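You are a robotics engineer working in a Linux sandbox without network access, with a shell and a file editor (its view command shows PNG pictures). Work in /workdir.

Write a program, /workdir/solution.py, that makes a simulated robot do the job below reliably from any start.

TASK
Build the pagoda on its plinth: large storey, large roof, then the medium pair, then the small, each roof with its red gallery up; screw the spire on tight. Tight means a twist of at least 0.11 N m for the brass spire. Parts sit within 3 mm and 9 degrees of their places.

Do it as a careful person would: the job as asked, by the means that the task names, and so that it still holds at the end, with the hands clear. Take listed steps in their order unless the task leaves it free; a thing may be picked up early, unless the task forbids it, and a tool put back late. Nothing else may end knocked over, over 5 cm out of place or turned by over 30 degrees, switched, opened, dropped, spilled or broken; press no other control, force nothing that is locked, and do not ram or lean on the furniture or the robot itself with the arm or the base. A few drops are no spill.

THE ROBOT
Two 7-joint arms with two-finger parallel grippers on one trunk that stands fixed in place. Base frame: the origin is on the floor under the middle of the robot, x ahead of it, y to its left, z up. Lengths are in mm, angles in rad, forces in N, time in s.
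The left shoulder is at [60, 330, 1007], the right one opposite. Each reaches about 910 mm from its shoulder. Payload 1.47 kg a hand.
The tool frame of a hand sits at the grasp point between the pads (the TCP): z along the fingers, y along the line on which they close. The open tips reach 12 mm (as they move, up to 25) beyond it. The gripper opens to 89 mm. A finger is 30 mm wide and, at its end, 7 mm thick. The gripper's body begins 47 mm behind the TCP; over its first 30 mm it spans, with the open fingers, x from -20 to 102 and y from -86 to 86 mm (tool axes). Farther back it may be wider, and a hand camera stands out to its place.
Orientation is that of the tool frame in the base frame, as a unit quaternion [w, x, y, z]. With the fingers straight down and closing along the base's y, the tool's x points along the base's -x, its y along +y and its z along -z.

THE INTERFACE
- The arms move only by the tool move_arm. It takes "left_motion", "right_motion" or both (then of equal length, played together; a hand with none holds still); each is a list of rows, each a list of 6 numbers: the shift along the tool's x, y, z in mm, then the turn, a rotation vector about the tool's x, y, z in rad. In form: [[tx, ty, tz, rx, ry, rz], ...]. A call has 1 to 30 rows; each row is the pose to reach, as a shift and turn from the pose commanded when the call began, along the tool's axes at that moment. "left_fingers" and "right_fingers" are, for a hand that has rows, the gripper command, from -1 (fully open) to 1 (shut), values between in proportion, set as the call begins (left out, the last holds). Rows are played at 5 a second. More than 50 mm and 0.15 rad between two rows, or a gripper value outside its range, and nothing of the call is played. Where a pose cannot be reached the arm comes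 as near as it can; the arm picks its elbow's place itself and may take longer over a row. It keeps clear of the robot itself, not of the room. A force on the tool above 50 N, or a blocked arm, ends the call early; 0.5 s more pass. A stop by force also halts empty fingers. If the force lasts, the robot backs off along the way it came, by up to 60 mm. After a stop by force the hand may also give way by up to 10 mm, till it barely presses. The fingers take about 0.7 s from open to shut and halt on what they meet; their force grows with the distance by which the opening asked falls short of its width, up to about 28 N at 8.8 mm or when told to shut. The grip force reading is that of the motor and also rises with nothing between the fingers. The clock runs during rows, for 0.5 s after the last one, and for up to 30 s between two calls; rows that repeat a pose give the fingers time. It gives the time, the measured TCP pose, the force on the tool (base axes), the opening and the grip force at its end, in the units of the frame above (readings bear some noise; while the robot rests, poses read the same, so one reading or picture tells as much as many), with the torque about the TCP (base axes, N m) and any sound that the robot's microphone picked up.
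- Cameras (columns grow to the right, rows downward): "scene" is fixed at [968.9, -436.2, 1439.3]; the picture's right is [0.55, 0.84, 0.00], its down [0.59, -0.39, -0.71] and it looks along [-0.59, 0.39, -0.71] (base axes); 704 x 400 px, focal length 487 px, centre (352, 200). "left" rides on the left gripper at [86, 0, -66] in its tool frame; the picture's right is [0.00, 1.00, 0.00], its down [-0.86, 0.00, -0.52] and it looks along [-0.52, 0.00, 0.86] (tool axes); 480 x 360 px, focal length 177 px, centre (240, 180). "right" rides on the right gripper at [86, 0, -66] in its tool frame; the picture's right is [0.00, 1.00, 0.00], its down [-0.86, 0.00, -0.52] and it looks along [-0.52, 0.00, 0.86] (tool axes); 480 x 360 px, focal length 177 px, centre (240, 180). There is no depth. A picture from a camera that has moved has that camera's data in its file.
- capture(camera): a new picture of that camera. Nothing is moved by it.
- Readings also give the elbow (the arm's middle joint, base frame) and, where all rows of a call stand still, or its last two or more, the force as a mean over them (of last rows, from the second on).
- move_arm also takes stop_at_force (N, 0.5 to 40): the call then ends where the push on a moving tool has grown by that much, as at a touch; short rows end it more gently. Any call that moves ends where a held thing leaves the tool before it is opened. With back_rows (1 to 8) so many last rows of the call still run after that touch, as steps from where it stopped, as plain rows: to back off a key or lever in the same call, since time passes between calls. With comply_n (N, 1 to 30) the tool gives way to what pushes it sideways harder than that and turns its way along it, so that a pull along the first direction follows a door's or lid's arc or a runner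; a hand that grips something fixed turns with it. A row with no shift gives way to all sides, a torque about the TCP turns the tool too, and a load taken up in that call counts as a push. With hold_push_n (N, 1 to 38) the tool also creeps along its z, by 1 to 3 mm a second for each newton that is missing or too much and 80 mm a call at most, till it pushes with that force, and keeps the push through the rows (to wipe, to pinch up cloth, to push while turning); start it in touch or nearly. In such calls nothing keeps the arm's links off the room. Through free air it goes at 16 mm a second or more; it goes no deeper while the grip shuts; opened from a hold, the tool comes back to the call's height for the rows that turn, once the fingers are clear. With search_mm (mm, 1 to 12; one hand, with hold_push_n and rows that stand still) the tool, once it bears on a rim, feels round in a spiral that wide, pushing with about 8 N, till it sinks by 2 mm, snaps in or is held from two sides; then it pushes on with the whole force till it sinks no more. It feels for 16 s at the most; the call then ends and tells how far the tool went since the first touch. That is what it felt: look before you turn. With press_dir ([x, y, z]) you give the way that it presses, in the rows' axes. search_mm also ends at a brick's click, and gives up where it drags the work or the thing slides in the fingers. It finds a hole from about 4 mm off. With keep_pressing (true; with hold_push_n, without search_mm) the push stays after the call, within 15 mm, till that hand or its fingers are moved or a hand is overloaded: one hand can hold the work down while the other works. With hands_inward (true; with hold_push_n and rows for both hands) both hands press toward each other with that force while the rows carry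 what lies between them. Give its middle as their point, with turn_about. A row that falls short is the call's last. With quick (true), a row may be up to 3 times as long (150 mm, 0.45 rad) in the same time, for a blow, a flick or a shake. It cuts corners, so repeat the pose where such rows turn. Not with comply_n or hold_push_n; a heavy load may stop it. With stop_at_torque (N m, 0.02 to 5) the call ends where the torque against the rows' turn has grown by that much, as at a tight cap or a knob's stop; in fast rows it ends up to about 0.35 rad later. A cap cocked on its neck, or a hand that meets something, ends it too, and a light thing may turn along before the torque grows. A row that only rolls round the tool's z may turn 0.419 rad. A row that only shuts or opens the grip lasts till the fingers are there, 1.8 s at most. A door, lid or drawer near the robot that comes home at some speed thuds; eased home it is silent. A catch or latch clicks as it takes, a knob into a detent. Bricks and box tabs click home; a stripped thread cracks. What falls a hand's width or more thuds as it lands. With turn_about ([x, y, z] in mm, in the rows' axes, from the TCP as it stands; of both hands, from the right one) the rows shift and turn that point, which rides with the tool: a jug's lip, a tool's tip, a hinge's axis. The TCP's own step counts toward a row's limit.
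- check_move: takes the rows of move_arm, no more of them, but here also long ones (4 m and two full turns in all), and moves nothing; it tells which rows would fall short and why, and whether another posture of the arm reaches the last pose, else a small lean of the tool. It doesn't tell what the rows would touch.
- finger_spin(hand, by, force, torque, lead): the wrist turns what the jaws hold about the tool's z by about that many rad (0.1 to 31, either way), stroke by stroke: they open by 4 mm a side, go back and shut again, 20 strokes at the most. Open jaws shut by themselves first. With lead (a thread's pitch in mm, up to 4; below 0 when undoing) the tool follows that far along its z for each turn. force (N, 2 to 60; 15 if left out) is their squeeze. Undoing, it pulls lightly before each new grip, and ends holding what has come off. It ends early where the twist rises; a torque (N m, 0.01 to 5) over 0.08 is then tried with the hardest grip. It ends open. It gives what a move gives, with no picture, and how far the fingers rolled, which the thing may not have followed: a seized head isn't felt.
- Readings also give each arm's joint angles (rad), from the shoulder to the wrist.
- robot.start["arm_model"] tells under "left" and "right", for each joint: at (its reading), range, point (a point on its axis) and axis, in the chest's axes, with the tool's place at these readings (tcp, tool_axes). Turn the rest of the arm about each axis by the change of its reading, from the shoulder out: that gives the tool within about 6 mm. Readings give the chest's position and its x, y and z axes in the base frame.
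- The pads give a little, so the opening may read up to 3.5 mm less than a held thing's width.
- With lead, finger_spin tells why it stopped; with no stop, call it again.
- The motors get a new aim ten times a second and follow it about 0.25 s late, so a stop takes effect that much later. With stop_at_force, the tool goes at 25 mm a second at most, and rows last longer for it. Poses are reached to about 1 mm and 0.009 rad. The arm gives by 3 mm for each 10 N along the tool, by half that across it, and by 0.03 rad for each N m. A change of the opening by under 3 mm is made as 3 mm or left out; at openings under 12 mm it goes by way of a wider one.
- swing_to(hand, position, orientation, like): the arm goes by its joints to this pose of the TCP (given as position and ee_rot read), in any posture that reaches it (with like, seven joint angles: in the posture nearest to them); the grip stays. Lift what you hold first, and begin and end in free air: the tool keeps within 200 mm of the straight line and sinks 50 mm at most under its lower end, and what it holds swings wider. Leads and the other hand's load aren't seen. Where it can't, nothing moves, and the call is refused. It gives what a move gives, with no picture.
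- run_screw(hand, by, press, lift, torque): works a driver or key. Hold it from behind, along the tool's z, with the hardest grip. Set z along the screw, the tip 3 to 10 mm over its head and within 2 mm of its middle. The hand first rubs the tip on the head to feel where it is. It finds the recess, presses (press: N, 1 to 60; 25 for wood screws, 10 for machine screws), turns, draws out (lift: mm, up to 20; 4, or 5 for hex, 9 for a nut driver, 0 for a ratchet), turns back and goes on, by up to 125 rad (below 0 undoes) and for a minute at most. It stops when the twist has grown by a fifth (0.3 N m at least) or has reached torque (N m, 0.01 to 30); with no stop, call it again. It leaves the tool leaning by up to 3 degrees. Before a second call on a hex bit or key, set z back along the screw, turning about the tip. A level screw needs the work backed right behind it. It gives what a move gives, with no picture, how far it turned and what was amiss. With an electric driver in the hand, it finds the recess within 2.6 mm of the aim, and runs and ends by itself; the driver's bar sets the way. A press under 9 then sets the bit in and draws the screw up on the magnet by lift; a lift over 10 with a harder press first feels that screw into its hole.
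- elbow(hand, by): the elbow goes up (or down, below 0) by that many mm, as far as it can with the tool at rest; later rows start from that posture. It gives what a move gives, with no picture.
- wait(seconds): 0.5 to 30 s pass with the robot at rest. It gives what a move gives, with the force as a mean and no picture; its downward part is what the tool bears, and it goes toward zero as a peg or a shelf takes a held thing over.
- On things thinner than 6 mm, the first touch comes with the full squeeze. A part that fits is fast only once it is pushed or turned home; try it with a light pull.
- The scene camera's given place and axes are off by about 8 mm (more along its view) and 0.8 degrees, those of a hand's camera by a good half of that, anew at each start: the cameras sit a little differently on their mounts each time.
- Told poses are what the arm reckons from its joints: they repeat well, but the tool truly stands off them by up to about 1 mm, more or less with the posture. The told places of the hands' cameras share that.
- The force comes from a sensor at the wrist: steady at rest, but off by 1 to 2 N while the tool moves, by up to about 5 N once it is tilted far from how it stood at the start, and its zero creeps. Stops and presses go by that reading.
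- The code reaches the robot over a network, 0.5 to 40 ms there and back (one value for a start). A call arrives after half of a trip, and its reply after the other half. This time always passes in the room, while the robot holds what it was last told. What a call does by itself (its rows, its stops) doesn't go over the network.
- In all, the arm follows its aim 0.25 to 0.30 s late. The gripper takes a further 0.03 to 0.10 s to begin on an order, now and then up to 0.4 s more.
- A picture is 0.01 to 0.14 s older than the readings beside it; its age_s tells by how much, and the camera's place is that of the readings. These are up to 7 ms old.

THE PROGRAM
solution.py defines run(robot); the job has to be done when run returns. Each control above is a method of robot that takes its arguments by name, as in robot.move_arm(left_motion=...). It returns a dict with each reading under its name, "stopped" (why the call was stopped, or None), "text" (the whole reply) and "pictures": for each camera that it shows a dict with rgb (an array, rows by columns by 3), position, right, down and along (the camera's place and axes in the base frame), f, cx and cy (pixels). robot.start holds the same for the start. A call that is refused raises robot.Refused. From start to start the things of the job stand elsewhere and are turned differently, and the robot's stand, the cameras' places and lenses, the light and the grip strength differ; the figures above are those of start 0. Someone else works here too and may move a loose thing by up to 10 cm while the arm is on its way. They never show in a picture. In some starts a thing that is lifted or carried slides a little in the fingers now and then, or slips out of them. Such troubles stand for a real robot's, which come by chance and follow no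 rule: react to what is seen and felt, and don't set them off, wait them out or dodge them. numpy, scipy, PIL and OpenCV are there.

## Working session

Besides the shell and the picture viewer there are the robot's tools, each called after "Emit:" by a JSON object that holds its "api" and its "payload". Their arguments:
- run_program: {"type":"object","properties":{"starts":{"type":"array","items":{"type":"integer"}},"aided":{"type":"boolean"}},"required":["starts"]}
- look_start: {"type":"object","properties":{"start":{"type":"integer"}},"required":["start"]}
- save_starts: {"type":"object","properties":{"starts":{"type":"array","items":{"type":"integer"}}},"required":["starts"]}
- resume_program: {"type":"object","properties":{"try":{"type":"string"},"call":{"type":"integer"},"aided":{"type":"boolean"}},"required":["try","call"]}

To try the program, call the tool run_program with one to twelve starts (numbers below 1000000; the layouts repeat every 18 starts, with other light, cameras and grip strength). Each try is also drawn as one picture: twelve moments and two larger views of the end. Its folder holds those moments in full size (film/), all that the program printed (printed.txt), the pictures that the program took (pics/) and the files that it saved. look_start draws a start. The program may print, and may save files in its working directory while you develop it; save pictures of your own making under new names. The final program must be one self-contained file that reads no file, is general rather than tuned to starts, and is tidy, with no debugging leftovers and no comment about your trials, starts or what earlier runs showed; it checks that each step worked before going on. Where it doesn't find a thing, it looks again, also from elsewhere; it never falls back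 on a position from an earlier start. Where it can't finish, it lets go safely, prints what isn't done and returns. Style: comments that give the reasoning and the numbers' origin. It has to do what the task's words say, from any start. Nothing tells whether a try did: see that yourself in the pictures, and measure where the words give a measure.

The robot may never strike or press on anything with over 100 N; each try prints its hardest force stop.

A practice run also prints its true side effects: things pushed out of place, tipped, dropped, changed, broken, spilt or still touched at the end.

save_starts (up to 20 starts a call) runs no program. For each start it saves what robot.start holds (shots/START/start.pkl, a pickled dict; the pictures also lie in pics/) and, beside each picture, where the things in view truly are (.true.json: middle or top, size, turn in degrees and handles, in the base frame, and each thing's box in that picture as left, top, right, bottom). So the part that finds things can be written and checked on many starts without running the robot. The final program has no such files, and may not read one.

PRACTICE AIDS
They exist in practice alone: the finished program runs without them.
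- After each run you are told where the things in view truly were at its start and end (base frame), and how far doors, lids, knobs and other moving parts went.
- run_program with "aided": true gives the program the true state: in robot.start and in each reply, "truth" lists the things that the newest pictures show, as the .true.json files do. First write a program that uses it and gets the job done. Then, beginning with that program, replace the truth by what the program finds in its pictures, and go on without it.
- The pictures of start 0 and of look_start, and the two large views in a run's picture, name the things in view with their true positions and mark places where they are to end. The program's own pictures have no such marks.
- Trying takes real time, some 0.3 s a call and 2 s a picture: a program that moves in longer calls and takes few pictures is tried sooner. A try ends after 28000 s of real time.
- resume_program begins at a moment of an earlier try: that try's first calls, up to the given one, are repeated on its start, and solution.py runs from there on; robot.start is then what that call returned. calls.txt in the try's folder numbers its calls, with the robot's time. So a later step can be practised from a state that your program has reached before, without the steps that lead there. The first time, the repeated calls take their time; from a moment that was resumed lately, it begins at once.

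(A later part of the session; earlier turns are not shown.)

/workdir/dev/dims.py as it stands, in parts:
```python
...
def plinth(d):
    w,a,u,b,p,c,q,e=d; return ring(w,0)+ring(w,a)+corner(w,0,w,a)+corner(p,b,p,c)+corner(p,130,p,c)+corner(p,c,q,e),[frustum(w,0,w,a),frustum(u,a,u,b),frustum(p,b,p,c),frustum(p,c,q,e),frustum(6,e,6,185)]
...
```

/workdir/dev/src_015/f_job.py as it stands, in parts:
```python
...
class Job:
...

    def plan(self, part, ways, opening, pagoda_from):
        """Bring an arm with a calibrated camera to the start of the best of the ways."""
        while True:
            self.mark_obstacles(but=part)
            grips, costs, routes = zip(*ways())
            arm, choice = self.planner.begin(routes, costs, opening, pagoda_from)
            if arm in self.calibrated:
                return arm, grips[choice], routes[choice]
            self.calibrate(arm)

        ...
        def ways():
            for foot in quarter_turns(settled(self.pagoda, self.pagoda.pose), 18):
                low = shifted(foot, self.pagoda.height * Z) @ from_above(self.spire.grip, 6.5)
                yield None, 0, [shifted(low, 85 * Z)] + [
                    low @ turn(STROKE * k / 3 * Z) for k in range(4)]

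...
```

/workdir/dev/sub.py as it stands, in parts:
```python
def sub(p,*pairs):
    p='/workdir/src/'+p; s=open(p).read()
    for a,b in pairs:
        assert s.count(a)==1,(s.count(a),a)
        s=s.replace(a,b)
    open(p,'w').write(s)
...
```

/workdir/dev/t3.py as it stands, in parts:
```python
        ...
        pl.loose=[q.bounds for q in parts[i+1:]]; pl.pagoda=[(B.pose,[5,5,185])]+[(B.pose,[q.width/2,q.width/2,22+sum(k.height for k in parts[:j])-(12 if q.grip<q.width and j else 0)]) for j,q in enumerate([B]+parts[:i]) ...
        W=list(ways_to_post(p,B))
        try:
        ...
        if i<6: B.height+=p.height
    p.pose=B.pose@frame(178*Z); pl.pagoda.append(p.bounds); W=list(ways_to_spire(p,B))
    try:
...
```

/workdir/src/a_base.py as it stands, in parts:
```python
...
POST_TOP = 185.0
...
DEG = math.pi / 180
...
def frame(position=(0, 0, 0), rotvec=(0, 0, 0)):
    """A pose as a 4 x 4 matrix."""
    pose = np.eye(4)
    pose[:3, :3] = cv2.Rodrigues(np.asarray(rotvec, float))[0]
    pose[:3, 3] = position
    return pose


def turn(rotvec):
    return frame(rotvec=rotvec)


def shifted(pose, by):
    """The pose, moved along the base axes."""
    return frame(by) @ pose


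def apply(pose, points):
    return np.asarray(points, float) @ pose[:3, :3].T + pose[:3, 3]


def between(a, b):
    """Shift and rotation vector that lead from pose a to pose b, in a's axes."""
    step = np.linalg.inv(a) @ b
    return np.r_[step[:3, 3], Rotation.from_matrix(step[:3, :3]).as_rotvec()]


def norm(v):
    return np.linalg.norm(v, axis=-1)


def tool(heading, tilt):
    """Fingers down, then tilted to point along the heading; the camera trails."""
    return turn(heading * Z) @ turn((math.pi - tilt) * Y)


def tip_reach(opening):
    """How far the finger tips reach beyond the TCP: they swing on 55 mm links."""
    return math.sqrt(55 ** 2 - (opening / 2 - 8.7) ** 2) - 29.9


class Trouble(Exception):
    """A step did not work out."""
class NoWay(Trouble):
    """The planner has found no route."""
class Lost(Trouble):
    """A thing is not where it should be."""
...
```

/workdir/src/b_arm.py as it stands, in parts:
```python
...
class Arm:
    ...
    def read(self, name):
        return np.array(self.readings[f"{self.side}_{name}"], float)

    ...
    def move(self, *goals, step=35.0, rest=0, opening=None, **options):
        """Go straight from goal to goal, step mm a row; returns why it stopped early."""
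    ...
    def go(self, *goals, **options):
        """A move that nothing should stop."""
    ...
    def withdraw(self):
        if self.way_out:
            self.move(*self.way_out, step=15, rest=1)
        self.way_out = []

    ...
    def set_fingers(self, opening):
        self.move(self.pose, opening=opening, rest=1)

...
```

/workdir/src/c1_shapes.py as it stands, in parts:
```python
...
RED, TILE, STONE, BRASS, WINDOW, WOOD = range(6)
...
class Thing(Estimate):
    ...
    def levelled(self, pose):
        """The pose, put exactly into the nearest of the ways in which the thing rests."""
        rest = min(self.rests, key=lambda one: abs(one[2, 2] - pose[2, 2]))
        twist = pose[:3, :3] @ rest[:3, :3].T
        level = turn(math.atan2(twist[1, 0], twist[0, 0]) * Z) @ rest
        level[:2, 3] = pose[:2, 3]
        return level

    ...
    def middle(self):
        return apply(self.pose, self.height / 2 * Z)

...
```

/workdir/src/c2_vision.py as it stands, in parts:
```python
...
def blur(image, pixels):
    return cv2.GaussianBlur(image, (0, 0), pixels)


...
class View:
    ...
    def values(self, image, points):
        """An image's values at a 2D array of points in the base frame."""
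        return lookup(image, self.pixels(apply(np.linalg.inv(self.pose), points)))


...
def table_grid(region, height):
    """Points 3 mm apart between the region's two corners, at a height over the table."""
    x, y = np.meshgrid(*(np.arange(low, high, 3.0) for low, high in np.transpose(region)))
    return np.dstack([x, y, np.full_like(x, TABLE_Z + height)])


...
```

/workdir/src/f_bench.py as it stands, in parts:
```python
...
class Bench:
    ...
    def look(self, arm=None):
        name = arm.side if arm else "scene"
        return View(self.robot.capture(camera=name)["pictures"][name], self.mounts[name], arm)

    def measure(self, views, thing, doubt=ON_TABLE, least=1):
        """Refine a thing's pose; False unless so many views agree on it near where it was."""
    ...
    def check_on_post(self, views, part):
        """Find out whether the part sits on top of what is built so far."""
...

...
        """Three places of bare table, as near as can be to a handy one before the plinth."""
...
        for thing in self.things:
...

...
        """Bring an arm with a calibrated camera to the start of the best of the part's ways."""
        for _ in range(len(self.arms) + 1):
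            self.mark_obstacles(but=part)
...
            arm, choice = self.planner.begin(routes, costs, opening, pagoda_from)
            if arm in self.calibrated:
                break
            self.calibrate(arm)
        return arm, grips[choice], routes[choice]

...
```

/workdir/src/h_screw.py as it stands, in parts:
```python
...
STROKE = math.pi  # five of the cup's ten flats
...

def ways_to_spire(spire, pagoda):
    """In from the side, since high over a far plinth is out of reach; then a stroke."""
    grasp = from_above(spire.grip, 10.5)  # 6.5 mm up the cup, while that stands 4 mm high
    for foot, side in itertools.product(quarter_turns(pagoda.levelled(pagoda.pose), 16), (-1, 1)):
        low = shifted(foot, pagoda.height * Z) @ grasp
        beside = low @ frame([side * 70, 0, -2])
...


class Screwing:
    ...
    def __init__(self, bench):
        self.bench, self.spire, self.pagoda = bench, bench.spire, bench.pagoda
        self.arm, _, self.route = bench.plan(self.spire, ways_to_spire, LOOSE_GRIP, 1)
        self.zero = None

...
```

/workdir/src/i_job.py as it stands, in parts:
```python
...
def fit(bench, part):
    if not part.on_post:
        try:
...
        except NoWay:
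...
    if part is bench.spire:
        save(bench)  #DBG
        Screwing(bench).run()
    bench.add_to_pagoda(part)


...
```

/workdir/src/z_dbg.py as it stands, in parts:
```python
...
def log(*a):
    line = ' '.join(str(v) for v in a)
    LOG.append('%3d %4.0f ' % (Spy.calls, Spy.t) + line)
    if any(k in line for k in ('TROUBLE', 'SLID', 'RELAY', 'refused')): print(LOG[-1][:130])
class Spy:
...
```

```bash
cd /workdir; cat > src/e_grasps.py <<'E'
# ---- Ways to hold and carry the parts. A way is (grasp, cost, the tool's route).

CARRY = POST_TOP + 22  # height of a carried part's underside over the table
SPARE = 16  # the open fingers leave 8 mm on either side


def quarter_turns(pose, count=4):
    return [pose @ turn(k * 2 * math.pi / count * Z) for k in range(count)]


def from_above(grip, lowest, tilt=0.0, back=0.0):
    """The tool, tilted toward x and this far behind the z axis, its pads' corner at lowest."""
    height = lowest + tip_reach(grip) * math.cos(tilt) + 15 * abs(math.sin(tilt))
    return frame([-back, 0, height]) @ tool(0, tilt)


def grasps(part, seat):
    """Tool poses, in the part's frame, with which it can go down to its seat, and their costs."""
    if part.paint == BRASS:
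        # Across the cup the pads end 2 mm under its base, so that they clear the gallery.
        across = frame([7 - tip_reach(part.grip), 0, 13], 90 * DEG * Y)
        return [(across @ turn(math.pi * Z), 0), (across, 1), (from_above(part.grip, 4), 0)]
    lowest = 13.5 if part.grip < part.width else 0.4 * part.height  # 13.5: just over the tiles
    # Over a low seat the post would run into the palm; at 33 degrees it passes ahead of it.
    leans = [(33, 13, 0)] if seat < 100 else [(30, 8, 0), (12, 0, 0.2), (-25, -4, 0.8)]
    return [(from_above(part.grip, lowest, tilt * DEG, back), cost) for tilt, back, cost in leans]


def pickups(part, seat):
    """The ways down to the part and up again, with level pads and the hand above them."""
    alike = quarter_turns(part.pose)
    if part.grip == part.width:  # a storey is the same upside down
        alike += quarter_turns(part.pose @ frame(part.height * Z, math.pi * X))
    for (grasp, cost), pose in itertools.product(grasps(part, seat), alike):
        grip = pose @ grasp
        if abs(grip[2, 1]) < 0.1 and grip[2, 2] < -0.45:
            above = shifted(grip, (CARRY + 20 * (pose[2, 2] < 0.7)) * Z)
            yield grasp, cost, [above, grip, above]


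def viewpoints(part, foot, grasp):
    """Two poses of a held part from which the camera sees past it to the post, in stereo."""
    if abs(grasp[2, 2]) < 0.5:  # with a level hand the camera looks down beyond the part
        ahead, height = -60, CARRY - 8
    else:  # otherwise under it; the more so, the lower the camera hangs
        ahead, height = part.width / 2 + (15 if grasp[0, 2] < 0.1 else -5), CARRY
    return [foot @ frame([ahead, aside, height]) for aside in (-28, 28)]


def ways_to_post(part, pagoda):
    brass = part.paint == BRASS
    seat = pagoda.height + 6 * brass
    for (grasp, cost, route), foot in itertools.product(
            pickups(part, seat), quarter_turns(pagoda.levelled(pagoda.pose), 16 if brass else 4)):
        poses = viewpoints(part, foot, grasp) + [shifted(foot, CARRY * Z), shifted(foot, seat * Z)]
        yield grasp, cost, route + [pose @ grasp for pose in poses]


def ways_to_spots(part, pagoda, spots):
    """To put the part down elsewhere, lying as it usually does and turned in any way."""
    for (grasp, cost, route), spot, yaw in itertools.product(
            pickups(part, pagoda.height), spots, range(0, 360, 60)):
        down = frame([*spot, 0], yaw * DEG * Z) @ part.rests[0] @ grasp
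        if down[2, 2] < -0.45:
            yield grasp, cost + 0.05 * spots.index(spot), route + [shifted(down, CARRY * Z), down]


E
cat > src/g_stack.py <<'E'
# ---- Stacking

IN_HAND = (3, 1, 3, 0.003, 0.08, 0.003)  # the pads leave a part free to slide and to pivot
UNPIVOTED = (3, 1, 3, 0.003, 0.003, 0.003)


class Errand:
    """One attempt to pick a part up and carry it along the best of some ways."""

    def __init__(self, bench, part, ways, **options):
        self.bench, self.part, self.pagoda = bench, part, bench.pagoda
        if part.pose is None:
            raise Lost(part)
        self.arm, self.grasp, self.route = bench.plan(part, ways, part.grip + SPARE, **options)
        self.origin = self.route[1] @ np.linalg.inv(self.grasp)

    def pick(self):
        """Come down on the part, looking twice on the way as it may be moved, and grip it."""
        arm, part, grasp = self.arm, self.part, self.grasp
        arm.way_out = [self.route[2]]
        unturned = np.linalg.inv(self.origin) @ part.pose  # the route may use a like side of it
        for height in (100, 32):
            arm.go(shifted(self.origin @ grasp, height * Z), opening=part.grip + SPARE, rest=1)
            if not self.bench.measure([self.bench.look(arm)], part):
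                raise Lost(part)
            part.pose = part.levelled(part.pose)
            self.origin = part.pose @ np.linalg.inv(unturned)
            change = between(self.route[1], self.origin @ grasp)
            if norm(change[:3]) > 12 or norm(change[3:]) > 0.2:  # the route no longer holds
                raise Lost(part)
        goal = self.origin @ grasp
        arm.go(shifted(goal, 28 * Z), goal, step=5, stop_at_force=5)
        arm.set_fingers(0)
        log('  grip', arm.opening, arm.read('grip_force'), 'off', between(goal, arm.pose) * [1, 1, 1, 57, 57, 57])  #DBG
        if abs(arm.opening - part.grip) > 1.8:  # the parts' widths lie 2.7 mm or more apart
            self.release()
            raise Lost(part)
        pivot = between(goal, arm.pose) * (1, 0, 1, 0, 1, 0)  # the pads square the rest
        part.holder, part.pose = arm, np.linalg.inv(grasp @ frame(pivot[:3], pivot[3:]))

    def carry(self):
        self.arm.go(shifted(self.arm.pose, 20 * Z), step=8)
        self.arm.go(*self.route[2:4])
        self.arm.way_out = [self.route[3], self.route[2]]

    def release(self):
        arm, part = self.arm, self.part
        if part.holder:
            part.holder, part.pose = None, arm.pose @ part.pose
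        arm.set_fingers(part.grip + SPARE)

    def set_down(self, place):
        """Lower the part by feel, as it may hang lower than is known, and let it go."""
        arm, part = self.arm, self.part
        down = place @ np.linalg.inv(part.pose)
        arm.move(shifted(down, 40 * Z), step=20)
        arm.move(shifted(down, -3 * Z), step=3, stop_at_force=3)
        self.release()
        part.pose = part.levelled(part.pose)
        arm.way_out = [shifted(arm.pose, 40 * Z), shifted(down, CARRY * Z)]

    def give_up(self):
        """Take the part back to where it came from, unless it has fallen or is on the post."""
        arm, part = self.arm, self.part
        *aside, height = (arm.pose @ part.pose - self.pagoda.pose)[:3, 3]
        log('  give up', arm.opening, round(norm(aside)), round(height))  #DBG
        if norm(aside) < 10 and height < POST_TOP:
            arm.way_out.insert(0, shifted(arm.pose, (CARRY - height) * Z))
        elif arm.opening > 3:
            arm.withdraw()
            self.set_down(self.origin)
        self.release()
        part.pose, part.tumbled = part.levelled(part.pose), True

    def run(self):
        self.pick()
        try:
            self.carry()
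            self.deliver()
        except Trouble:
            if self.part.holder:
                self.give_up()
            raise


class Relay(Errand):
    """Moves a part to a handier place, for when no arm can take it straight to the post."""

    def __init__(self, bench, part):
        spots = bench.free_spots(part)
        super().__init__(bench, part, lambda *things: ways_to_spots(*things, spots))

    def deliver(self):
        self.set_down(self.route[4] @ np.linalg.inv(self.grasp))
        self.arm.withdraw()


class Delivery(Errand):
    """Puts a part on the post."""

    def __init__(self, bench, part):
        super().__init__(bench, part, ways_to_post, pagoda_from=5)
        self.foot = self.pagoda.levelled(self.route[-1] @ np.linalg.inv(self.grasp))

    def holding_at(self, height, offset=np.eye(4)):
        """The tool's pose that holds the part on the post's axis, this high over the table."""
        return self.foot @ offset @ frame(height * Z) @ np.linalg.inv(self.part.pose)

    def deliver(self):
        arm, part, bench = self.arm, self.part, self.bench
        for _ in range(3):  # a part that misses the post may have slid, so each try aims anew
            self.aim()
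            arm.go(self.holding_at(CARRY), self.holding_at(POST_TOP + 5), step=15)
            arm.go(self.holding_at(POST_TOP + 4), rest=1)  # a short move ends more exactly
            if self.perch() if part is bench.spire else self.thread():
                break
            arm.go(self.holding_at(CARRY), step=5, stop_at_force=4)
        else:
            raise Trouble(f"the {part.name} does not go onto the post")
        arm.way_out = [self.holding_at(CARRY)]
        if part is bench.spire:  # draw the fingers off it first
            away = arm.pose @ frame(-70 * Z)
            arm.way_out = [away, shifted(away, 30 * Z)]
        self.release()
        arm.withdraw()
        if not bench.check_on_post([bench.look(arm), bench.look()], part):
            part.tumbled = True
            raise Lost(part)

    def aim(self):
        """Measure the held part and the pagoda with the same camera, so that its errors cancel."""
        arm, bench, part, pagoda = self.arm, self.bench, self.part, self.pagoda
        views = []
        for pose in viewpoints(part, self.foot, self.grasp):
            arm.go(pose @ np.linalg.inv(part.pose), rest=1)
            views.append(bench.look(arm))
        gripped = part.pose
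        if not bench.measure(views[1:], part, IN_HAND):
            part.pose = gripped
            raise Trouble(f"the {part.name} sits askew in the fingers")
        if norm(between(gripped, part.pose)[3:]) < 1.2 * DEG:  # within what one picture tells
            part.pose = gripped
            bench.measure(views[1:], part, UNPIVOTED)
        slid = between(np.linalg.inv(self.grasp), part.pose)
        if norm(slid[:3]) > 3 or norm(slid[3:]) > 0.05: log('  SLID', slid * [1, 1, 1, 57, 57, 57])  #DBG
        if norm(slid[:3]) > 12 or norm(slid[3:]) > 15 * DEG:
            raise Trouble(f"the {part.name} has slid in the fingers")
        facing = turn(between(pagoda.levelled(pagoda.pose), self.foot)[3:])
        if not bench.measure(views, pagoda, least=2):
            raise Lost(pagoda)
        # The post is plumb, and what is measured best is the place of its top.
        self.foot = pagoda.levelled(pagoda.pose @ facing)
        self.foot[:3, 3] = apply(pagoda.pose, POST_TOP * Z) - POST_TOP * Z

    def lower(self, height, step, force, offset):
        """Lower the part till it meets this force; returns the height at which it ends."""
        arm, part = self.arm, self.part
        arm.move(self.holding_at(height, offset), step=step, stop_at_force=force)
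        log('   lower', height, '->', round((arm.pose @ part.pose - self.foot)[2, 3], 1), arm.read('contact_force'))  #DBG
        if abs(arm.opening - part.grip) > 3:
            raise Lost(part)
        return (arm.pose @ part.pose - self.foot)[2, 3]

    def thread(self):
        """Slowly over stud and taper (they end at 162), briskly down, slowly onto the seat."""
        seat = self.pagoda.height
        for twist, force in ((0, 4), (3, 6), (-3, 6), (0, 9)):  # the hole has 2 degrees of play
            twisted = turn(twist * DEG * Z)
            height = self.lower(157, 1.5, force, twisted)
            if height < 159:
                break
            if height > POST_TOP - 4:  # it stands on the stud: the hole was missed
                return False
            self.arm.go(shifted(self.arm.pose, 3 * Z))
        else:
            return False
        for force in (4, 7):
            if height > seat + 8:
                height = self.lower(seat + 5, 5, force, twisted)
        return height < seat + 10 and self.lower(seat - 3, 1, 4, twisted) < seat + 2

    def perch(self):
        """Set the spire on the stud: unless it has missed, it sinks 5 mm, down to the thread."""
        for aside in ((0, 0), (1.5, 0), (-1.5, 0), (0, 1.5), (0, -1.5)):
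            moved = frame([*aside, 0])
            if any(aside):
                self.arm.go(shifted(self.arm.pose, 4 * Z), self.holding_at(POST_TOP + 3, moved))
            if self.lower(POST_TOP - 8, 0.7, 3, moved) < POST_TOP - 2.5:
                return True
        return False


E
python3 - <<'E'
import sys; sys.path.insert(0,'dev')
from sub import *
sub('f_bench.py',
 ("""    def plan(self, part, ways, opening, pagoda_from):""","""    def free_spots(self, part):
        \"\"\"Three places of bare table, as near as can be to a handy one before the plinth.\"\"\"
        view, grid = self.look(), table_grid(self.region, 0)
        size = (part.width + 30) // 3
        room = cv2.blur(view.values(view.wood, grid), (size, size), borderType=cv2.BORDER_CONSTANT)
        places = grid[room > 0.8][:, :2]
        for thing in self.things:
            if thing is not part:  # 0.7 of a square's width reaches its corners
                places = places[norm(places - thing.middle[:2])
                                > 0.7 * (part.width + thing.width) + 35]
        handy, spots = (self.pagoda.middle[0] - 120, self.pagoda.middle[1] / 2), []
        while len(places) and len(spots) < 3:
            spots.append(places[norm(places - handy).argmin()].tolist())
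            places = places[norm(places - spots[-1]) > 70]
        log('  spots', spots)  #DBG
        return spots

    def plan(self, part, ways, opening, pagoda_from=math.inf):"""),
 ("""            grasps, costs, routes = zip(*ways(part, self.pagoda))
""","""            choices = list(ways(part, self.pagoda))
            if not choices:
                raise NoWay(f"the {part.name} lies so that it can't be gripped")
            grips, costs, routes = zip(*choices)
"""),("return arm, grasps[choice], routes[choice]","return arm, grips[choice], routes[choice]"))
sub('h_screw.py',("def routes_to_spire(","def ways_to_spire("),("self.spire, routes_to_spire,","self.spire, ways_to_spire,"),
 ("    ways = []\n",""),("""        ways.append((grasp, 0, [shifted(beside, 20 * Z), beside, low, low @ turn(-STROKE / 2 * Z),
                                low, low @ turn(STROKE / 2 * Z)]))
    return ways
""","""        yield grasp, 0, [shifted(beside, 20 * Z), beside, low,
                         low @ turn(-STROKE / 2 * Z), low, low @ turn(STROKE / 2 * Z)]
"""))
sub('i_job.py',("""        Delivery(bench, part).run()
""","""        try:
            delivery = Delivery(bench, part)
        except NoWay:
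            log('RELAY')  #DBG
            Relay(bench, part).run()
            delivery = Delivery(bench, part)
        delivery.run()
"""))
sub('z_dbg.py',("'SLID', ","'SLID', 'RELAY', "))
for f in ('t3','t5'):
    s=open(f'dev/{f}.py').read().replace('routes_to_post(p,B)','list(ways_to_post(p,B))').replace('routes_to_spire(p,B)','list(ways_to_spire(p,B))'); open(f'dev/{f}.py','w').write(s)
E
./build.sh; export OMP_NUM_THREADS=1; timeout 500 python3 dev/t3.py "[1,4,13,9,7,17]"
```

```text
1642 solution.py
 1 park 40 0.1 | L10 0.3 | L14 0.6 | L6  0.3 | R10 0.3 | R14 0.4 | R10 0.3 | R6  0.6 | R30 3.4 5s
 4 park 40 0.1 | R2  0.6 | R10 0.3 | L10 0.3 | L40 2.5 | L2  0.3 | L6  0.3 | L4  0.4 | L24 3.0 5s
13 park 40 0.1 | L14 0.6 | L2  0.5 | L2  0.2 | L11 0.4 | R41 1.3 | R15 0.6 | L14 0.5 | L10 1.4 4s
 9 park 40 0.1 | R6  0.5 | R10 0.3 | R14 0.3 | R6  3.3 | R6  0.3 | R10 0.3 | L5  0.4 | R10 0.6 5s
 7 park 40 0.1 | L2  0.3 | L6  0.4 | L6  0.3 | R17 1.7 | R13 0.3 | R5  0.3 | R5  0.5 | R7  0.5 5s
17 park 40 0.1 | L1  1.7 | L5  0.2 | L9  0.3 | L10 1.0 | L5  0.6 | L13 0.3 | R22 1.4 | R8  0.6 5s
```

Emit:
{"api": "run_program", "payload": {"starts": [1,2,4,13,3,9], "aided": true}}

```text
start 1: the program ran to its end; ended at 614 s after 480 calls; force stops 0; side effects: none; picture: runs/016_start1/film.png
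truly, at the start (base frame, mm): pagoda plinth middle [682.0, -41.0, 853.0], turned -89.0 degrees; large pagoda storey middle [566.0, -204.0, 776.0], turned -93.0 degrees; large pagoda roof middle [671.0, 123.0, 772.0], turned -109.0 degrees; medium pagoda storey middle [654.0, 226.0, 774.0], turned 91.0 degrees; medium pagoda roof middle [668.0, -186.0, 772.0], turned -96.0 degrees; small pagoda storey middle [551.0, -277.0, 772.0], turned 83.0 degrees; small pagoda roof middle [560.0, -53.0, 772.0], turned -118.0 degrees; brass spire middle [551.0, 53.0, 769.0], turned 117.0 degrees
truly, at the end (base frame, mm): pagoda plinth middle [681.0, -41.0, 853.0], turned -90.0 degrees; large pagoda roof middle [681.0, -41.0, 825.0], turned 180.0 degrees; medium pagoda storey middle [681.0, -41.0, 851.0], turned 0.0 degrees; medium pagoda roof middle [681.0, -41.0, 876.0], turned -90.0 degrees; small pagoda roof middle [681.0, -41.0, 924.0], turned -91.0 degrees; brass spire middle [681.0, -41.0, 971.0], turned 38.0 degrees; new paperback middle [808.0, 42.0, 782.0], turned -97.0 degrees; paperback book middle [805.0, 40.0, 768.0], turned -84.0 degrees; cassette middle [795.0, -130.0, 764.0], turned -100.0 degrees; recipe card middle [795.0, 210.0, 761.0], turned -86.0 degrees; disc player play key middle [925.0, -115.0, 801.0], slid to -0.0 (shut 0.0, open 2.0); disc player skip key middle [925.0, -144.0, 801.0], slid to -0.0 (shut 0.0, open 2.0); cassette middle [790.0, -260.0, 764.0], turned -82.0 degrees; disc player open catch middle [950.0, -120.0, 807.0], slid to -0.0 (shut 0.0, open 6.0); rubber stamp middle [950.0, 110.0, 799.0], turned -90.0 degrees; recipe card middle [895.0, 225.0, 761.0], turned -93.0 degrees
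truly, parts that move: right bench drawer slides from 0 (shut) to 320 (open) mm: 0 at the start, 0 to 0 on the way, 0 at the end; disc player open catch slides from 0 (shut) to 6 (open) mm: -0 at the start, -0 to -0 on the way, -0 at the end; disc player play key slides from 0 (shut) to 2 (open) mm: -0 at the start, -0 to -0 on the way, -0 at the end; eject key slides from 0 (shut) to 8 (open) mm: -0 at the start, -0 to -0 on the way, -0 at the end; radio play key slides from 0 (shut) to 2 (open) mm: -0 at the start, -0 to -0 on the way, -0 at the end; disc player skip key slides from 0 (shut) to 2 (open) mm: -0 at the start, -0 to -0 on the way, -0 at the end; disc player lid turns from 0 (shut) to 100 (open) degrees: 0.1 at the start, 0.1 to 0.1 on the way, 0.1 at the end; radio tuning dial turns from 0 (shut) to 280 (open) degrees: 0 at the start, 0 to 0 on the way, 0 at the end
The pagoda is built and its spire is tight.
calls 480 t 614.3 cpu 34 real 1101

start 2: the program ran to its end; ended at 640 s after 495 calls; force stops 0; side effects: none; picture: runs/016_start2/film.png
truly, at the start (base frame, mm): pagoda plinth middle [607.0, -115.0, 853.0], turned -172.0 degrees; large pagoda storey middle [585.0, -329.0, 776.0], turned 70.0 degrees; large pagoda roof middle [608.0, 164.0, 772.0], turned -57.0 degrees; medium pagoda storey middle [651.0, 0.0, 774.0], turned 102.0 degrees; medium pagoda roof middle [636.0, -225.0, 772.0], turned -92.0 degrees; small pagoda storey middle [539.0, -248.0, 772.0], turned 5.0 degrees; small pagoda roof middle [495.0, -159.0, 772.0], turned -87.0 degrees; brass spire middle [491.0, 138.0, 769.0], turned 53.0 degrees
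truly, at the end (base frame, mm): pagoda plinth middle [607.0, -115.0, 853.0], turned -174.0 degrees; large pagoda storey middle [607.0, -115.0, 798.0], turned 96.0 degrees; large pagoda roof middle [607.0, -115.0, 825.0], turned -84.0 degrees; medium pagoda storey middle [607.0, -115.0, 851.0], turned 96.0 degrees; medium pagoda roof middle [607.0, -115.0, 876.0], turned -84.0 degrees; small pagoda storey middle [607.0, -115.0, 900.0], turned 6.0 degrees; small pagoda roof middle [607.0, -115.0, 924.0], turned -84.0 degrees; brass spire middle [607.0, -115.0, 971.0], turned 22.0 degrees; new paperback middle [758.0, -8.0, 782.0], turned -97.0 degrees; paperback book middle [755.0, -10.0, 768.0], turned -84.0 degrees; cassette middle [745.0, -180.0, 764.0], turned -100.0 degrees; recipe card middle [745.0, 160.0, 761.0], turned -86.0 degrees; disc player play key middle [875.0, -165.0, 801.0], slid to -0.0 (shut 0.0, open 2.0); cassette middle [740.0, -310.0, 764.0], turned -82.0 degrees; disc player skip key middle [875.0, -194.0, 801.0], slid to -0.0 (shut 0.0, open 2.0); disc player open catch middle [900.0, -170.0, 807.0], slid to -0.0 (shut 0.0, open 6.0)
truly, parts that move: right bench drawer slides from 0 (shut) to 320 (open) mm: 0 at the start, 0 to 0 on the way, 0 at the end; disc player play key slides from 0 (shut) to 2 (open) mm: -0 at the start, -0 to -0 on the way, -0 at the end; disc player skip key slides from 0 (shut) to 2 (open) mm: -0 at the start, -0 to -0 on the way, -0 at the end; disc player open catch slides from 0 (shut) to 6 (open) mm: -0 at the start, -0 to -0 on the way, -0 at the end; eject key slides from 0 (shut) to 8 (open) mm: -0 at the start, -0 to -0 on the way, -0 at the end; radio rewind key slides from 0 (shut) to 2 (open) mm: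 -0 at the start, -0 to -0 on the way, -0 at the end; radio volume dial turns from 0 (shut) to 270 (open) degrees: 0 at the start, 0 to 0 on the way, 0 at the end
The pagoda is built and its spire is tight.
calls 495 t 640.2 cpu 38 real 1142

start 4: the program ran to its end; ended at 322 s after 192 calls; force stops 0; side effects: none; picture: runs/016_start4/film.png
truly, at the start (base frame, mm): pagoda plinth middle [660.0, 0.0, 853.0], turned -87.0 degrees; large pagoda storey middle [669.0, -211.0, 776.0], turned 4.0 degrees; large pagoda roof middle [650.0, 125.0, 772.0], turned -101.0 degrees; medium pagoda storey middle [624.0, 255.0, 774.0], turned -12.0 degrees; medium pagoda roof middle [668.0, -114.0, 772.0], turned 75.0 degrees; small pagoda storey middle [522.0, -156.0, 772.0], turned 96.0 degrees; small pagoda roof middle [533.0, 53.0, 772.0], turned 5.0 degrees; brass spire middle [559.0, 165.0, 769.0], turned -78.0 degrees
truly, at the end (base frame, mm): pagoda plinth middle [662.0, -1.0, 853.0], turned -87.0 degrees; large pagoda roof middle [662.0, -1.0, 825.0], turned -84.0 degrees; medium pagoda storey middle [662.0, -1.0, 851.0], turned -88.0 degrees; medium pagoda roof middle [749.0, -101.0, 778.0], turned 105.0 degrees; small pagoda storey middle [522.0, -156.0, 772.0], turned 96.0 degrees; small pagoda roof middle [533.0, 53.0, 772.0], turned 5.0 degrees; brass spire middle [559.0, 165.0, 769.0], turned -78.0 degrees; new paperback middle [808.0, 92.0, 782.0], turned -97.0 degrees; paperback book middle [805.0, 90.0, 768.0], turned -84.0 degrees; cassette middle [797.0, -80.0, 764.0], turned -99.0 degrees; cassette middle [790.0, -210.0, 764.0], turned -82.0 degrees; recipe card middle [795.0, 260.0, 761.0], turned -86.0 degrees
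truly, parts that move: right bench drawer slides from 0 (shut) to 320 (open) mm: 0 at the start, 0 to 0 on the way, 0 at the end; disc player play key slides from 0 (shut) to 2 (open) mm: -0 at the start, -0 to -0 on the way, -0 at the end; disc player open catch slides from 0 (shut) to 6 (open) mm: -0 at the start, -0 to -0 on the way, -0 at the end; cassette tray slides from 0 (shut) to 86 (open) mm: 0.3 at the start, 0.3 to 0.3 on the way, 0.3 at the end; disc player skip key slides from 0 (shut) to 2 (open) mm: -0 at the start, -0 to -0 on the way, -0 at the end; disc player lid turns from 0 (shut) to 100 (open) degrees: 0.1 at the start, 0.1 to 0.1 on the way, 0.1 at the end; eject key slides from 0 (shut) to 8 (open) mm: -0 at the start, -0 to -0 on the way, -0 at the end; radio tuning dial turns from 0 (shut) to 280 (open) degrees: 0 at the start, 0 to 0 on the way, 0 at the end
143  223 TROUBLE a move was stopped in row 8 (left hand): the held thing left the tool; the commanded pose is now the measured one
154  237 RELAY
155  237 TROUBLE the medium roof lies so that it can't be gripped
165  259 RELAY
166  259 TROUBLE the medium roof lies so that it can't be gripped
177  282 RELAY
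178  282 TROUBLE the medium roof lies so that it can't be gripped
190  309 RELAY
191  309 TROUBLE the medium roof lies so that it can't be gripped
Not done, as the medium roof lies so that it can't be gripped. Still to be fitted: medium roof, small storey, small roof, spire
calls 192 t 322.2 cpu 71 real 399

start 13: the program ran to its end; ended at 660 s after 492 calls; force stops 0; side effects: none; picture: runs/016_start13/film.png
truly, at the start (base frame, mm): pagoda plinth middle [683.0, 66.0, 853.0], turned -180.0 degrees; large pagoda storey middle [576.0, -37.0, 776.0], turned 89.0 degrees; large pagoda roof middle [571.0, 192.0, 772.0], turned 15.0 degrees; medium pagoda storey middle [690.0, 258.0, 774.0], turned 15.0 degrees; medium pagoda roof middle [585.0, -135.0, 772.0], turned -126.0 degrees; small pagoda storey middle [686.0, -36.0, 772.0], turned 160.0 degrees; small pagoda roof middle [566.0, 57.0, 772.0], turned 163.0 degrees; brass spire middle [571.0, 307.0, 769.0], turned 148.0 degrees
truly, at the end (base frame, mm): pagoda plinth middle [683.0, 63.0, 853.0], turned 178.0 degrees; large pagoda storey middle [683.0, 64.0, 798.0], turned 88.0 degrees; large pagoda roof middle [683.0, 63.0, 825.0], turned -2.0 degrees; medium pagoda storey middle [683.0, 63.0, 851.0], turned -4.0 degrees; medium pagoda roof middle [683.0, 63.0, 876.0], turned -93.0 degrees; small pagoda storey middle [683.0, 63.0, 900.0], turned 87.0 degrees; small pagoda roof middle [683.0, 63.0, 924.0], turned 177.0 degrees; brass spire middle [683.0, 63.0, 971.0], turned 105.0 degrees; new paperback middle [808.0, 142.0, 782.0], turned -97.0 degrees; paperback book middle [805.0, 140.0, 768.0], turned -84.0 degrees; cassette middle [795.0, -30.0, 764.0], turned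 -100.0 degrees; recipe card middle [795.0, 310.0, 761.0], turned -86.0 degrees; disc player play key middle [925.0, -15.0, 801.0], slid to -0.0 (shut 0.0, open 2.0); rubber stamp middle [950.0, 210.0, 799.0], turned -90.0 degrees; right bench drawer middle [689.0, 135.0, 645.0], slid to 0.0 (shut 0.0, open 320.0); disc player skip key middle [925.0, -44.0, 801.0], slid to -0.0 (shut 0.0, open 2.0)
truly, parts that move: disc player play key slides from 0 (shut) to 2 (open) mm: -0 at the start, -0 to -0 on the way, -0 at the end; disc player skip key slides from 0 (shut) to 2 (open) mm: -0 at the start, -0 to -0 on the way, -0 at the end; right bench drawer slides from 0 (shut) to 320 (open) mm: 0 at the start, 0 to 0 on the way, 0 at the end; disc player open catch slides from 0 (shut) to 6 (open) mm: -0 at the start, -0 to -0 on the way, -0 at the end; eject key slides from 0 (shut) to 8 (open) mm: -0 at the start, -0 to -0 on the way, -0 at the end; radio rewind key slides from 0 (shut) to 2 (open) mm: -0 at the start, -0 to -0 on the way, -0 at the end; radio volume dial turns from 0 (shut) to 270 (open) degrees: 0 at the start, 0 to 0 on the way, 0 at the end; radio play key slides from 0 (shut) to 2 (open) mm: -0 at the start, -0 to -0 on the way, -0 at the end
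193  301   SLID [ 0.74  0.56  0.36 -0.34  2.89  0.02]
206  323 TROUBLE the spire is not where it should be
The pagoda is built and its spire is tight.
calls 492 t 659.7 cpu 42 real 1187

start 3: the program ran to its end; ended at 1080 s after 1001 calls; force stops 0; side effects: pagoda spire is still touched; picture: runs/016_start3/film.png
truly, at the start (base frame, mm): pagoda plinth middle [582.0, -12.0, 853.0], turned -95.0 degrees; large pagoda storey middle [460.0, -108.0, 776.0], turned -98.0 degrees; large pagoda roof middle [543.0, 121.0, 772.0], turned 21.0 degrees; medium pagoda storey middle [486.0, 229.0, 774.0], turned -91.0 degrees; medium pagoda roof middle [562.0, -178.0, 772.0], turned 103.0 degrees; small pagoda storey middle [437.0, -197.0, 772.0], turned -30.0 degrees; small pagoda roof middle [471.0, -6.0, 772.0], turned -92.0 degrees; brass spire middle [558.0, 236.0, 769.0], turned -148.0 degrees; cassette middle [690.0, -210.0, 764.0], turned -82.0 degrees; new paperback middle [708.0, 92.0, 782.0], turned -97.0 degrees; cassette middle [695.0, -80.0, 764.0], turned -100.0 degrees; paperback book middle [705.0, 90.0, 768.0], turned -84.0 degrees; recipe card middle [695.0, 260.0, 761.0], turned -86.0 degrees; eject key middle [721.0, -434.0, 905.0], slid to -0.0 (shut 0.0, open 8.0); right bench drawer middle [589.0, 85.0, 645.0], slid to 0.0 (shut 0.0, open 320.0); cassette middle [780.0, -205.0, 764.0], turned -95.0 degrees
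truly, at the end (base frame, mm): pagoda plinth middle [580.0, -8.0, 853.0], turned -113.0 degrees; large pagoda roof middle [579.0, -8.0, 825.0], turned -23.0 degrees; medium pagoda roof middle [579.0, -8.0, 876.0], turned 67.0 degrees; small pagoda roof middle [579.0, -9.0, 924.0], turned -113.0 degrees; brass spire middle [580.0, -8.0, 971.0], turned -4.0 degrees; cassette middle [695.0, -80.0, 764.0], turned -100.0 degrees; new paperback middle [708.0, 92.0, 782.0], turned -97.0 degrees; paperback book middle [705.0, 90.0, 768.0], turned -84.0 degrees; disc player play key middle [825.0, -65.0, 801.0], slid to -0.0 (shut 0.0, open 2.0); cassette middle [690.0, -210.0, 764.0], turned -82.0 degrees; disc player skip key middle [825.0, -94.0, 801.0], slid to -0.0 (shut 0.0, open 2.0); disc player open catch middle [850.0, -70.0, 807.0], slid to -0.0 (shut 0.0, open 6.0); right bench drawer middle [589.0, 85.0, 645.0], slid to 0.0 (shut 0.0, open 320.0); cassette middle [780.0, -205.0, 764.0], turned -95.0 degrees; recipe card middle [695.0, 260.0, 761.0], turned -86.0 degrees; rubber stamp middle [850.0, 160.0, 799.0], turned -90.0 degrees
truly, parts that move: eject key slides from 0 (shut) to 8 (open) mm: -0 at the start, -0 to -0 on the way, -0 at the end; right bench drawer slides from 0 (shut) to 320 (open) mm: 0 at the start, 0 to 0 on the way, 0 at the end; disc player open catch slides from 0 (shut) to 6 (open) mm: -0 at the start, -0 to -0 on the way, -0 at the end; disc player lid turns from 0 (shut) to 100 (open) degrees: 0.1 at the start, 0.1 to 0.1 on the way, 0.1 at the end; disc player play key slides from 0 (shut) to 2 (open) mm: -0 at the start, -0 to -0 on the way, -0 at the end; disc player skip key slides from 0 (shut) to 2 (open) mm: -0 at the start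, -0 to -0 on the way, -0 at the end; radio volume dial turns from 0 (shut) to 270 (open) degrees: 0 at the start, 0 to 0 on the way, 0 at the end; radio rewind key slides from 0 (shut) to 2 (open) mm: -0 at the start, -0 to -0 on the way, -0 at the end
624  710 TROUBLE the spire does not get tight
y", line 1508, in tighten
    arm.roll(0.04, 0.04)
    ~~~~~~~~^^^^^^^^^^^^
  File "solution.py", line 201, in roll
    return self.call("move_arm", **{self.side + "_motion": rows}, **options)
           ~~~~~~~~~^^^^^^^^^^^^^^^^^^^^^^^^^^^^^^^^^^^^^^^^^^^^^^^^^^^^^^^^
  File "solution.py", line 112, in call
    reply = getattr(self.robot, control)(**arguments)
  File "solution.py", line 1597, in f
    if Spy.calls > 1000 or time.time() - Spy.born > 3600: raise RuntimeError('DBG cap')
                                                          ^^^^^^^^^^^^^^^^^^^^^^^^^^^^^
RuntimeError: DBG cap

calls 1001 t 1080.4 cpu 38 real 2198

start 9: the program ran to its end; ended at 1172 s after 1001 calls; force stops 0; side effects: pagoda spire is still touched; picture: runs/016_start9/film.png
truly, at the start (base frame, mm): pagoda plinth middle [662.0, -100.0, 853.0], turned -118.0 degrees; large pagoda storey middle [552.0, -163.0, 776.0], turned -90.0 degrees; large pagoda roof middle [647.0, 50.0, 772.0], turned -72.0 degrees; medium pagoda storey middle [543.0, 76.0, 774.0], turned 148.0 degrees; medium pagoda roof middle [686.0, -221.0, 772.0], turned 4.0 degrees; small pagoda storey middle [571.0, -275.0, 772.0], turned -42.0 degrees; small pagoda roof middle [543.0, -83.0, 772.0], turned -165.0 degrees; brass spire middle [541.0, 202.0, 769.0], turned -40.0 degrees; fabric mist bottle middle [710.0, -554.0, 1191.0], turned -100.0 degrees; eject key middle [822.0,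 -484.0, 905.0], slid to -0.0 (shut 0.0, open 8.0); cassette middle [790.0, -260.0, 764.0], turned -82.0 degrees; radio play key middle [890.0, -492.0, 970.0], slid to -0.0 (shut 0.0, open 2.0)
truly, at the end (base frame, mm): pagoda plinth middle [662.0, -102.0, 853.0], turned -169.0 degrees; large pagoda roof middle [663.0, -102.0, 825.0], turned -170.0 degrees; medium pagoda roof middle [662.0, -102.0, 876.0], turned -80.0 degrees; small pagoda roof middle [662.0, -102.0, 924.0], turned -170.0 degrees; brass spire middle [662.0, -102.0, 971.0], turned 128.0 degrees; cassette middle [795.0, -130.0, 764.0], turned -100.0 degrees; new paperback middle [808.0, 42.0, 782.0], turned -97.0 degrees; paperback book middle [805.0, 40.0, 768.0], turned -84.0 degrees; cassette middle [790.0, -260.0, 764.0], turned -82.0 degrees; disc player play key middle [925.0, -115.0, 801.0], slid to -0.0 (shut 0.0, open 2.0); disc player skip key middle [925.0, -144.0, 801.0], slid to -0.0 (shut 0.0, open 2.0); disc player open catch middle [950.0, -120.0, 807.0], slid to -0.0 (shut 0.0, open 6.0); cassette middle [880.0, -255.0, 764.0], turned -95.0 degrees; disc player middle [1010.0, -80.0, 785.0], turned -90.0 degrees; recipe card middle [795.0, 210.0, 761.0], turned -86.0 degrees; disc player lid middle [1029.0, -80.0, 813.0], turned to 0.1 degrees (shut 0.0, open 100.0)
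truly, parts that move: eject key slides from 0 (shut) to 8 (open) mm: -0 at the start, -0 to -0 on the way, -0 at the end; radio play key slides from 0 (shut) to 2 (open) mm: -0 at the start, -0 to -0 on the way, -0 at the end; right bench drawer slides from 0 (shut) to 320 (open) mm: 0 at the start, 0 to 0 on the way, 0 at the end; disc player open catch slides from 0 (shut) to 6 (open) mm: -0 at the start, -0 to -0 on the way, -0 at the end; disc player play key slides from 0 (shut) to 2 (open) mm: -0 at the start, -0 to -0 on the way, -0 at the end; disc player skip key slides from 0 (shut) to 2 (open) mm: -0 at the start, -0 to -0 on the way, -0 at the end; disc player lid turns from 0 (shut) to 100 (open) degrees: 0.1 at the start, 0.1 to 0.1 on the way, 0.1 at the end; radio volume dial turns from 0 (shut) to 270 (open) degrees: 0 at the start, 0 to 0 on the way, 0 at the end
193  299   SLID [  8.02   0.87  -7.26   0.   -34.49   0.01]
198  311 TROUBLE the spire has slid in the fingers
230  364 TROUBLE the spire sits askew in the fingers
258  406   SLID [-0.26  0.54  1.49 -0.2  -3.73 -0.01]
932 1094 TROUBLE the spire does not get tight
y", line 1508, in tighten
    arm.roll(0.04, 0.04)
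    ~~~~~~~~^^^^^^^^^^^^
  File "solution.py", line 201, in roll
    return self.call("move_arm", **{self.side + "_motion": rows}, **options)
           ~~~~~~~~~^^^^^^^^^^^^^^^^^^^^^^^^^^^^^^^^^^^^^^^^^^^^^^^^^^^^^^^^
  File "solution.py", line 112, in call
    reply = getattr(self.robot, control)(**arguments)
  File "solution.py", line 1597, in f
    if Spy.calls > 1000 or time.time() - Spy.born > 3600: raise RuntimeError('DBG cap')
                                                          ^^^^^^^^^^^^^^^^^^^^^^^^^^^^^
RuntimeError: DBG cap

calls 1001 t 1171.8 cpu 54 real 2436
```

```bash
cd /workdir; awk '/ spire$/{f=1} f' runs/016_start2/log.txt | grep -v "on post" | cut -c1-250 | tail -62
```

```text
177  271 spire
177  271   state 177
177  271   plan right 13 0.33 [ 1.23  0.75 -0.82  1.    0.67  1.63  1.21]
181  276   saw spire [0.67] res [0.3] moved [ 0.9 -1.2 -0.3] [-0.  -0.   0.4] err [-0.5 -0.  -0.1]
183  277   saw spire [0.71] res [0.3] moved [ 0.1  0.5 -0.8] [-0.  -0.  -0.1] err [-0.4  0.4 -0.6]
185  280   grip 26.0 27.9 off [-0.28 -0.29 -0.42 -0.22  0.15  0.38]
191  288   saw spire [0.71] res [0.23] moved [ 0.3 -0.1 -0.6] [-0.  -2.6  0. ] err [ 0.9 -0.6  0.4]
191  288   saw plinth [0.55 0.64] res [0.38 0.31] moved [-0.2 -0.9 -0.2] [-0.1  0.   0. ] err [ 0.4 -0.1 -0.7]
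194  295    lower 177.0 -> 185.5 [0.4 0.1 0.2]
196  298    lower 177.0 -> 184.6 [0.  0.3 0.6]
198  302    lower 177.0 -> 180.0 [ 0.6 -0.6  1.1]
202  306   state 202
202  306   plan right 10 0.54 [ 1.27  0.61 -1.09  1.46  0.54  1.4   1.2 ]
207  311   saw plinth [0.73] res [0.19] moved [ 0.5  1.6 -0.5] [0.5 0.1 0.2] err [ 1.   0.5 -1. ] TRUE yaw -171.0 spire 31.0 [607.0, -115.0, 975.0]
228  334     give 26.0 [-0.06  0.49 -0.  ] [ 0.03  0.54 -0.  ] [ 0.03  0.54 -0.  ] [ 0.08  0.45 -0.  ] [ 0.08  0.45 -0.  ] [-0.01  0.4  -0.  ] [ 0.13  0.37 -0.  ] [ 0.1   0.23 -0.  ] fz -0.1
253  359     give 24.8 [ 0.15 -1.54  0.01] [ 0.1  -1.45 -0.  ] [ 2.28 -1.22 -0.  ] [ 1.16 -1.29 -0.  ] [ 0.8  -1.27  0.01] [ 0.5  -0.75  0.  ] [ 0.5  -0.75  0.  ] [-1.99  0.34  0.  ] [-0.4   0.58  0.  ] [-0.25  0.32  0.  ] fz 0.1
255  360   saw plinth [0.61] res [0.37] moved [ 0.2 -0.8  0.1] [0.1 0.  0.4] err [ 1.1  0.4 -0.4] TRUE yaw -171.0 spire 31.0 [607.0, -115.0, 975.0]
259  364     give 24.8 [ 0.09 -0.06  0.  ] fz 0.1
261  374   stroke 3.14 [-1.13  0.26  0.2  -0.02] [ 0.1  0.  -0.4] 
264  377   saw plinth [0.64] res [0.34] moved [-0.  -0.3  0.1] [0.1 0.  0. ] err [ 1.1  0.1 -0.4] TRUE yaw -172.0 spire -149.0 [607.0, -115.0, 974.0]
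269  382     give 24.8 [0.13 0.08 0.  ] fz 0.1
271  391   stroke 3.14 [-1.39 -0.48 -0.25 -0.01] [ 0.3  0.3 -0.5] 
274  394   saw plinth [0.59] res [0.39] moved [0.1 0.2 0.1] [ 0.1  0.  -0.1] err [ 0.1  0.3 -0.4] TRUE yaw -172.0 spire 31.0 [608.0, -115.0, 974.0]
279  399     give 24.8 [-0.03  0.04  0.  ] fz -0.0
281  408   stroke 3.14 [-1.41  0.04  0.25 -0.01] [ 0.2 -0.2 -0.5] 
284  411   saw plinth [0.62] res [0.35] moved [-0.2  0.2  0. ] [0.1 0.  0. ] err [-0.1  0.4 -0.5] TRUE yaw -172.0 spire -149.0 [608.0, -115.0, 973.0]
289  416     give 24.8 [-0.03  0.04  0.01] fz -0.1
291  424   stroke 3.15 [-1.15 -0.4   0.05 -0.02] [ 0.2  0.3 -0.4] 
294  427   saw plinth [0.61] res [0.37] moved [ 0.1 -0.3  0.1] [ 0.  0. -0.] err [ 1.   0.2 -0.4] TRUE yaw -172.0 spire 31.0 [607.0, -115.0, 973.0]
299  432     give 24.8 [ 0.16 -0.08  0.01] fz 0.0
301  440   stroke 3.15 [-1.21 -0.89  0.   -0.03] [-0.3  0.  -0.5] 
304  444   saw plinth [0.6] res [0.36] moved [ 0.1 -0.3  0.1] [ 0.1  0.  -0.1] err [ 1.1 -0.1 -0.4] TRUE yaw -172.0 spire -149.0 [607.0, -115.0, 972.0]
328  465     give 24.8 [-0.11 -0.99  0.  ] [-0.07 -0.86  0.01] [0.75 2.07 0.01] [-0.04  1.25  0.01] [-0.08  1.11  0.02] [-0.89 -2.04  0.  ] [ 0.18 -1.29 -0.01] [ 0.25 -1.01  0.01] [ 0.25 -1.01 -0.01] [0.79 2.21 0.01] fz -0.2
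330  473   stroke 3.14 [-0.31 -0.06  0.04 -0.01] [-1.1  0.  -0.6] 
333  477   saw plinth [0.61] res [0.34] moved [-0.8  1.1 -0.1] [ 0.1  0.1 -0.4] err [ 0.3 -0.  -0.6] TRUE yaw -172.0 spire 31.0 [607.0, -114.0, 972.0]
357  498     give 24.8 [ 0.13 -1.6  -0.  ] [ 0.17 -1.47 -0.01] [ 0.46 -1.18 -0.01] [ 0.41 -1.09  0.  ] [0.8  2.39 0.01] [0.15 1.31 0.  ] [0.13 0.95 0.01] [-1.4  -0.19  0.  ] [-1.26 -0.22 -0.01] [-1.21 -0.31 -0.  ] fz 0.1
359  506   stroke 3.14 [-1.08 -1.51  0.4  -0.02] [-0.3 -0.2 -0.5] 
362  509   saw plinth [0.59] res [0.39] moved [ 0.   0.1 -0.1] [0.1 0.1 0.1] err [ 0.3  0.1 -0.6] TRUE yaw -172.0 spire -149.0 [607.0, -114.0, 971.0]
373  520     give 24.8 [ 0.03 -1.03 -0.  ] [ 0.03 -1.03  0.01] [ 0.06 -0.89  0.01] [-0.04 -0.14  0.01] fz -0.1
374  527      > move_arm stopped in row 26 (right hand): the torque grew by the amount asked; the commanded pose is now the measured one
375  528   stroke 2.95 [-1.14 -1.42  0.   -0.06] [-0.2 -0.1 -0.4] stopped in row 26 (right hand): the torque grew by the amoun
378  532   saw plinth [0.6] res [0.35] moved [-0.1 -0.2 -0.1] [0.  0.1 0.1] err [ 0.2 -0.1 -0.6] TRUE yaw -172.0 spire 42.0 [607.0, -114.0, 971.0]
401  553     give 25.5 [-0.1  -0.52  0.01] [ 0.09 -0.64  0.03] [-0.13 -0.66  0.01] [-0.04 -0.61  0.02] [-0.01 -0.47  0.02] [ 0.04 -0.56  0.03] [-0.1  -0.52  0.02] [0.47 2.27 0.02] [-0.1   1.46  0.  ] [-0.1   1.46  0.01] fz -2.7
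426  576     give 25.5 [ 0.02 -1.38  0.01] [-0.07 -0.99  0.01] [-0.07 -0.99  0.  ] [-0.02 -0.78  0.  ] [-0.04 -0.68  0.  ] [-0.04 -0.68 -0.01] [1.47 2.04 0.01] [0.24 1.14 0.01] [0.1 0.9 0. ] [0.14 0.7  0.  ] fz -0.3
428  578     give 25.3 [0.3  0.07 0.05] fz -0.2
430  580     give 25.3 [ 0.14 -0.12  0.01] fz -0.2
432  582     give 24.8 [-0.06 -0.07 -0.  ] fz -0.1
434  583     give 24.8 [-0.16  0.09  0.06] fz 0.2
436  585     give 24.8 [0.06 0.06 0.08] fz 0.0
438  587     give 24.8 [-0.01  0.22  0.09] fz -0.2
440  589     give 24.8 [0.21 0.08 0.09] fz 0.0
444  592     give 24.8 [ 0.19 -0.36  0.11] [ 0.2  -0.27  0.06] fz -0.1
448  596   tighten 24.8 [ 0.05  0.01 -0.    0.06  0.08  0.09  0.09  0.06] again [0.04 0.04 0.03 0.01]
450  597   saw plinth [0.59] res [0.33] moved [ 0.1  0.2 -0.4] [ 0.3  0.  -0.7] err [ 0.3 -0.3 -0.9] TRUE yaw -172.0 spire 30.0 [607.0, -114.0, 971.0]
454  602     give 24.8 [-0.05  0.   -0.  ] fz -0.1
460  608     give 24.8 [-0.34  0.11  0.13] [-0.45  0.02  0.09] [-0.35  0.    0.07] fz -0.1
462  610     give 24.8 [-0.22  0.16  0.15] fz -0.2
483  628     give 24.8 [-0.24  0.43  0.16] [-0.24  0.43  0.08] [-0.26  0.33  0.06] [-0.26  0.33  0.04] [-0.24  0.43  0.05] [-0.24  0.43  0.04] [-0.29  0.24  0.03] [-0.29  0.24  0.02] [-0.26  0.33  0.01] [ 0.94 -1.66  0.  ] fz -0.1
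485  630     give 24.8 [0.04 0.22 0.21] fz -0.2
489  634   tighten 24.8 [0.07 0.15 0.   0.21] again [0.16 0.11 0.09 0.08]
491  635   saw plinth [0.56] res [0.4] moved [ 0.1 -0.5 -0.4] [ 0.2  0.  -1.5] err [ 0.4  0.5 -0.9] TRUE yaw -174.0 spire 22.0 [607.0, -115.0, 971.0]
495  640   saw plinth [0.74 0.58] res [0.22 0.32] moved [-0.7  0.1 -0.3] [ 0.4  0.2 -0.1] err [ 0.1  0.1 -0.8] TRUE yaw -174.0 spire 22.0 [607.0, -115.0, 971.0]
```

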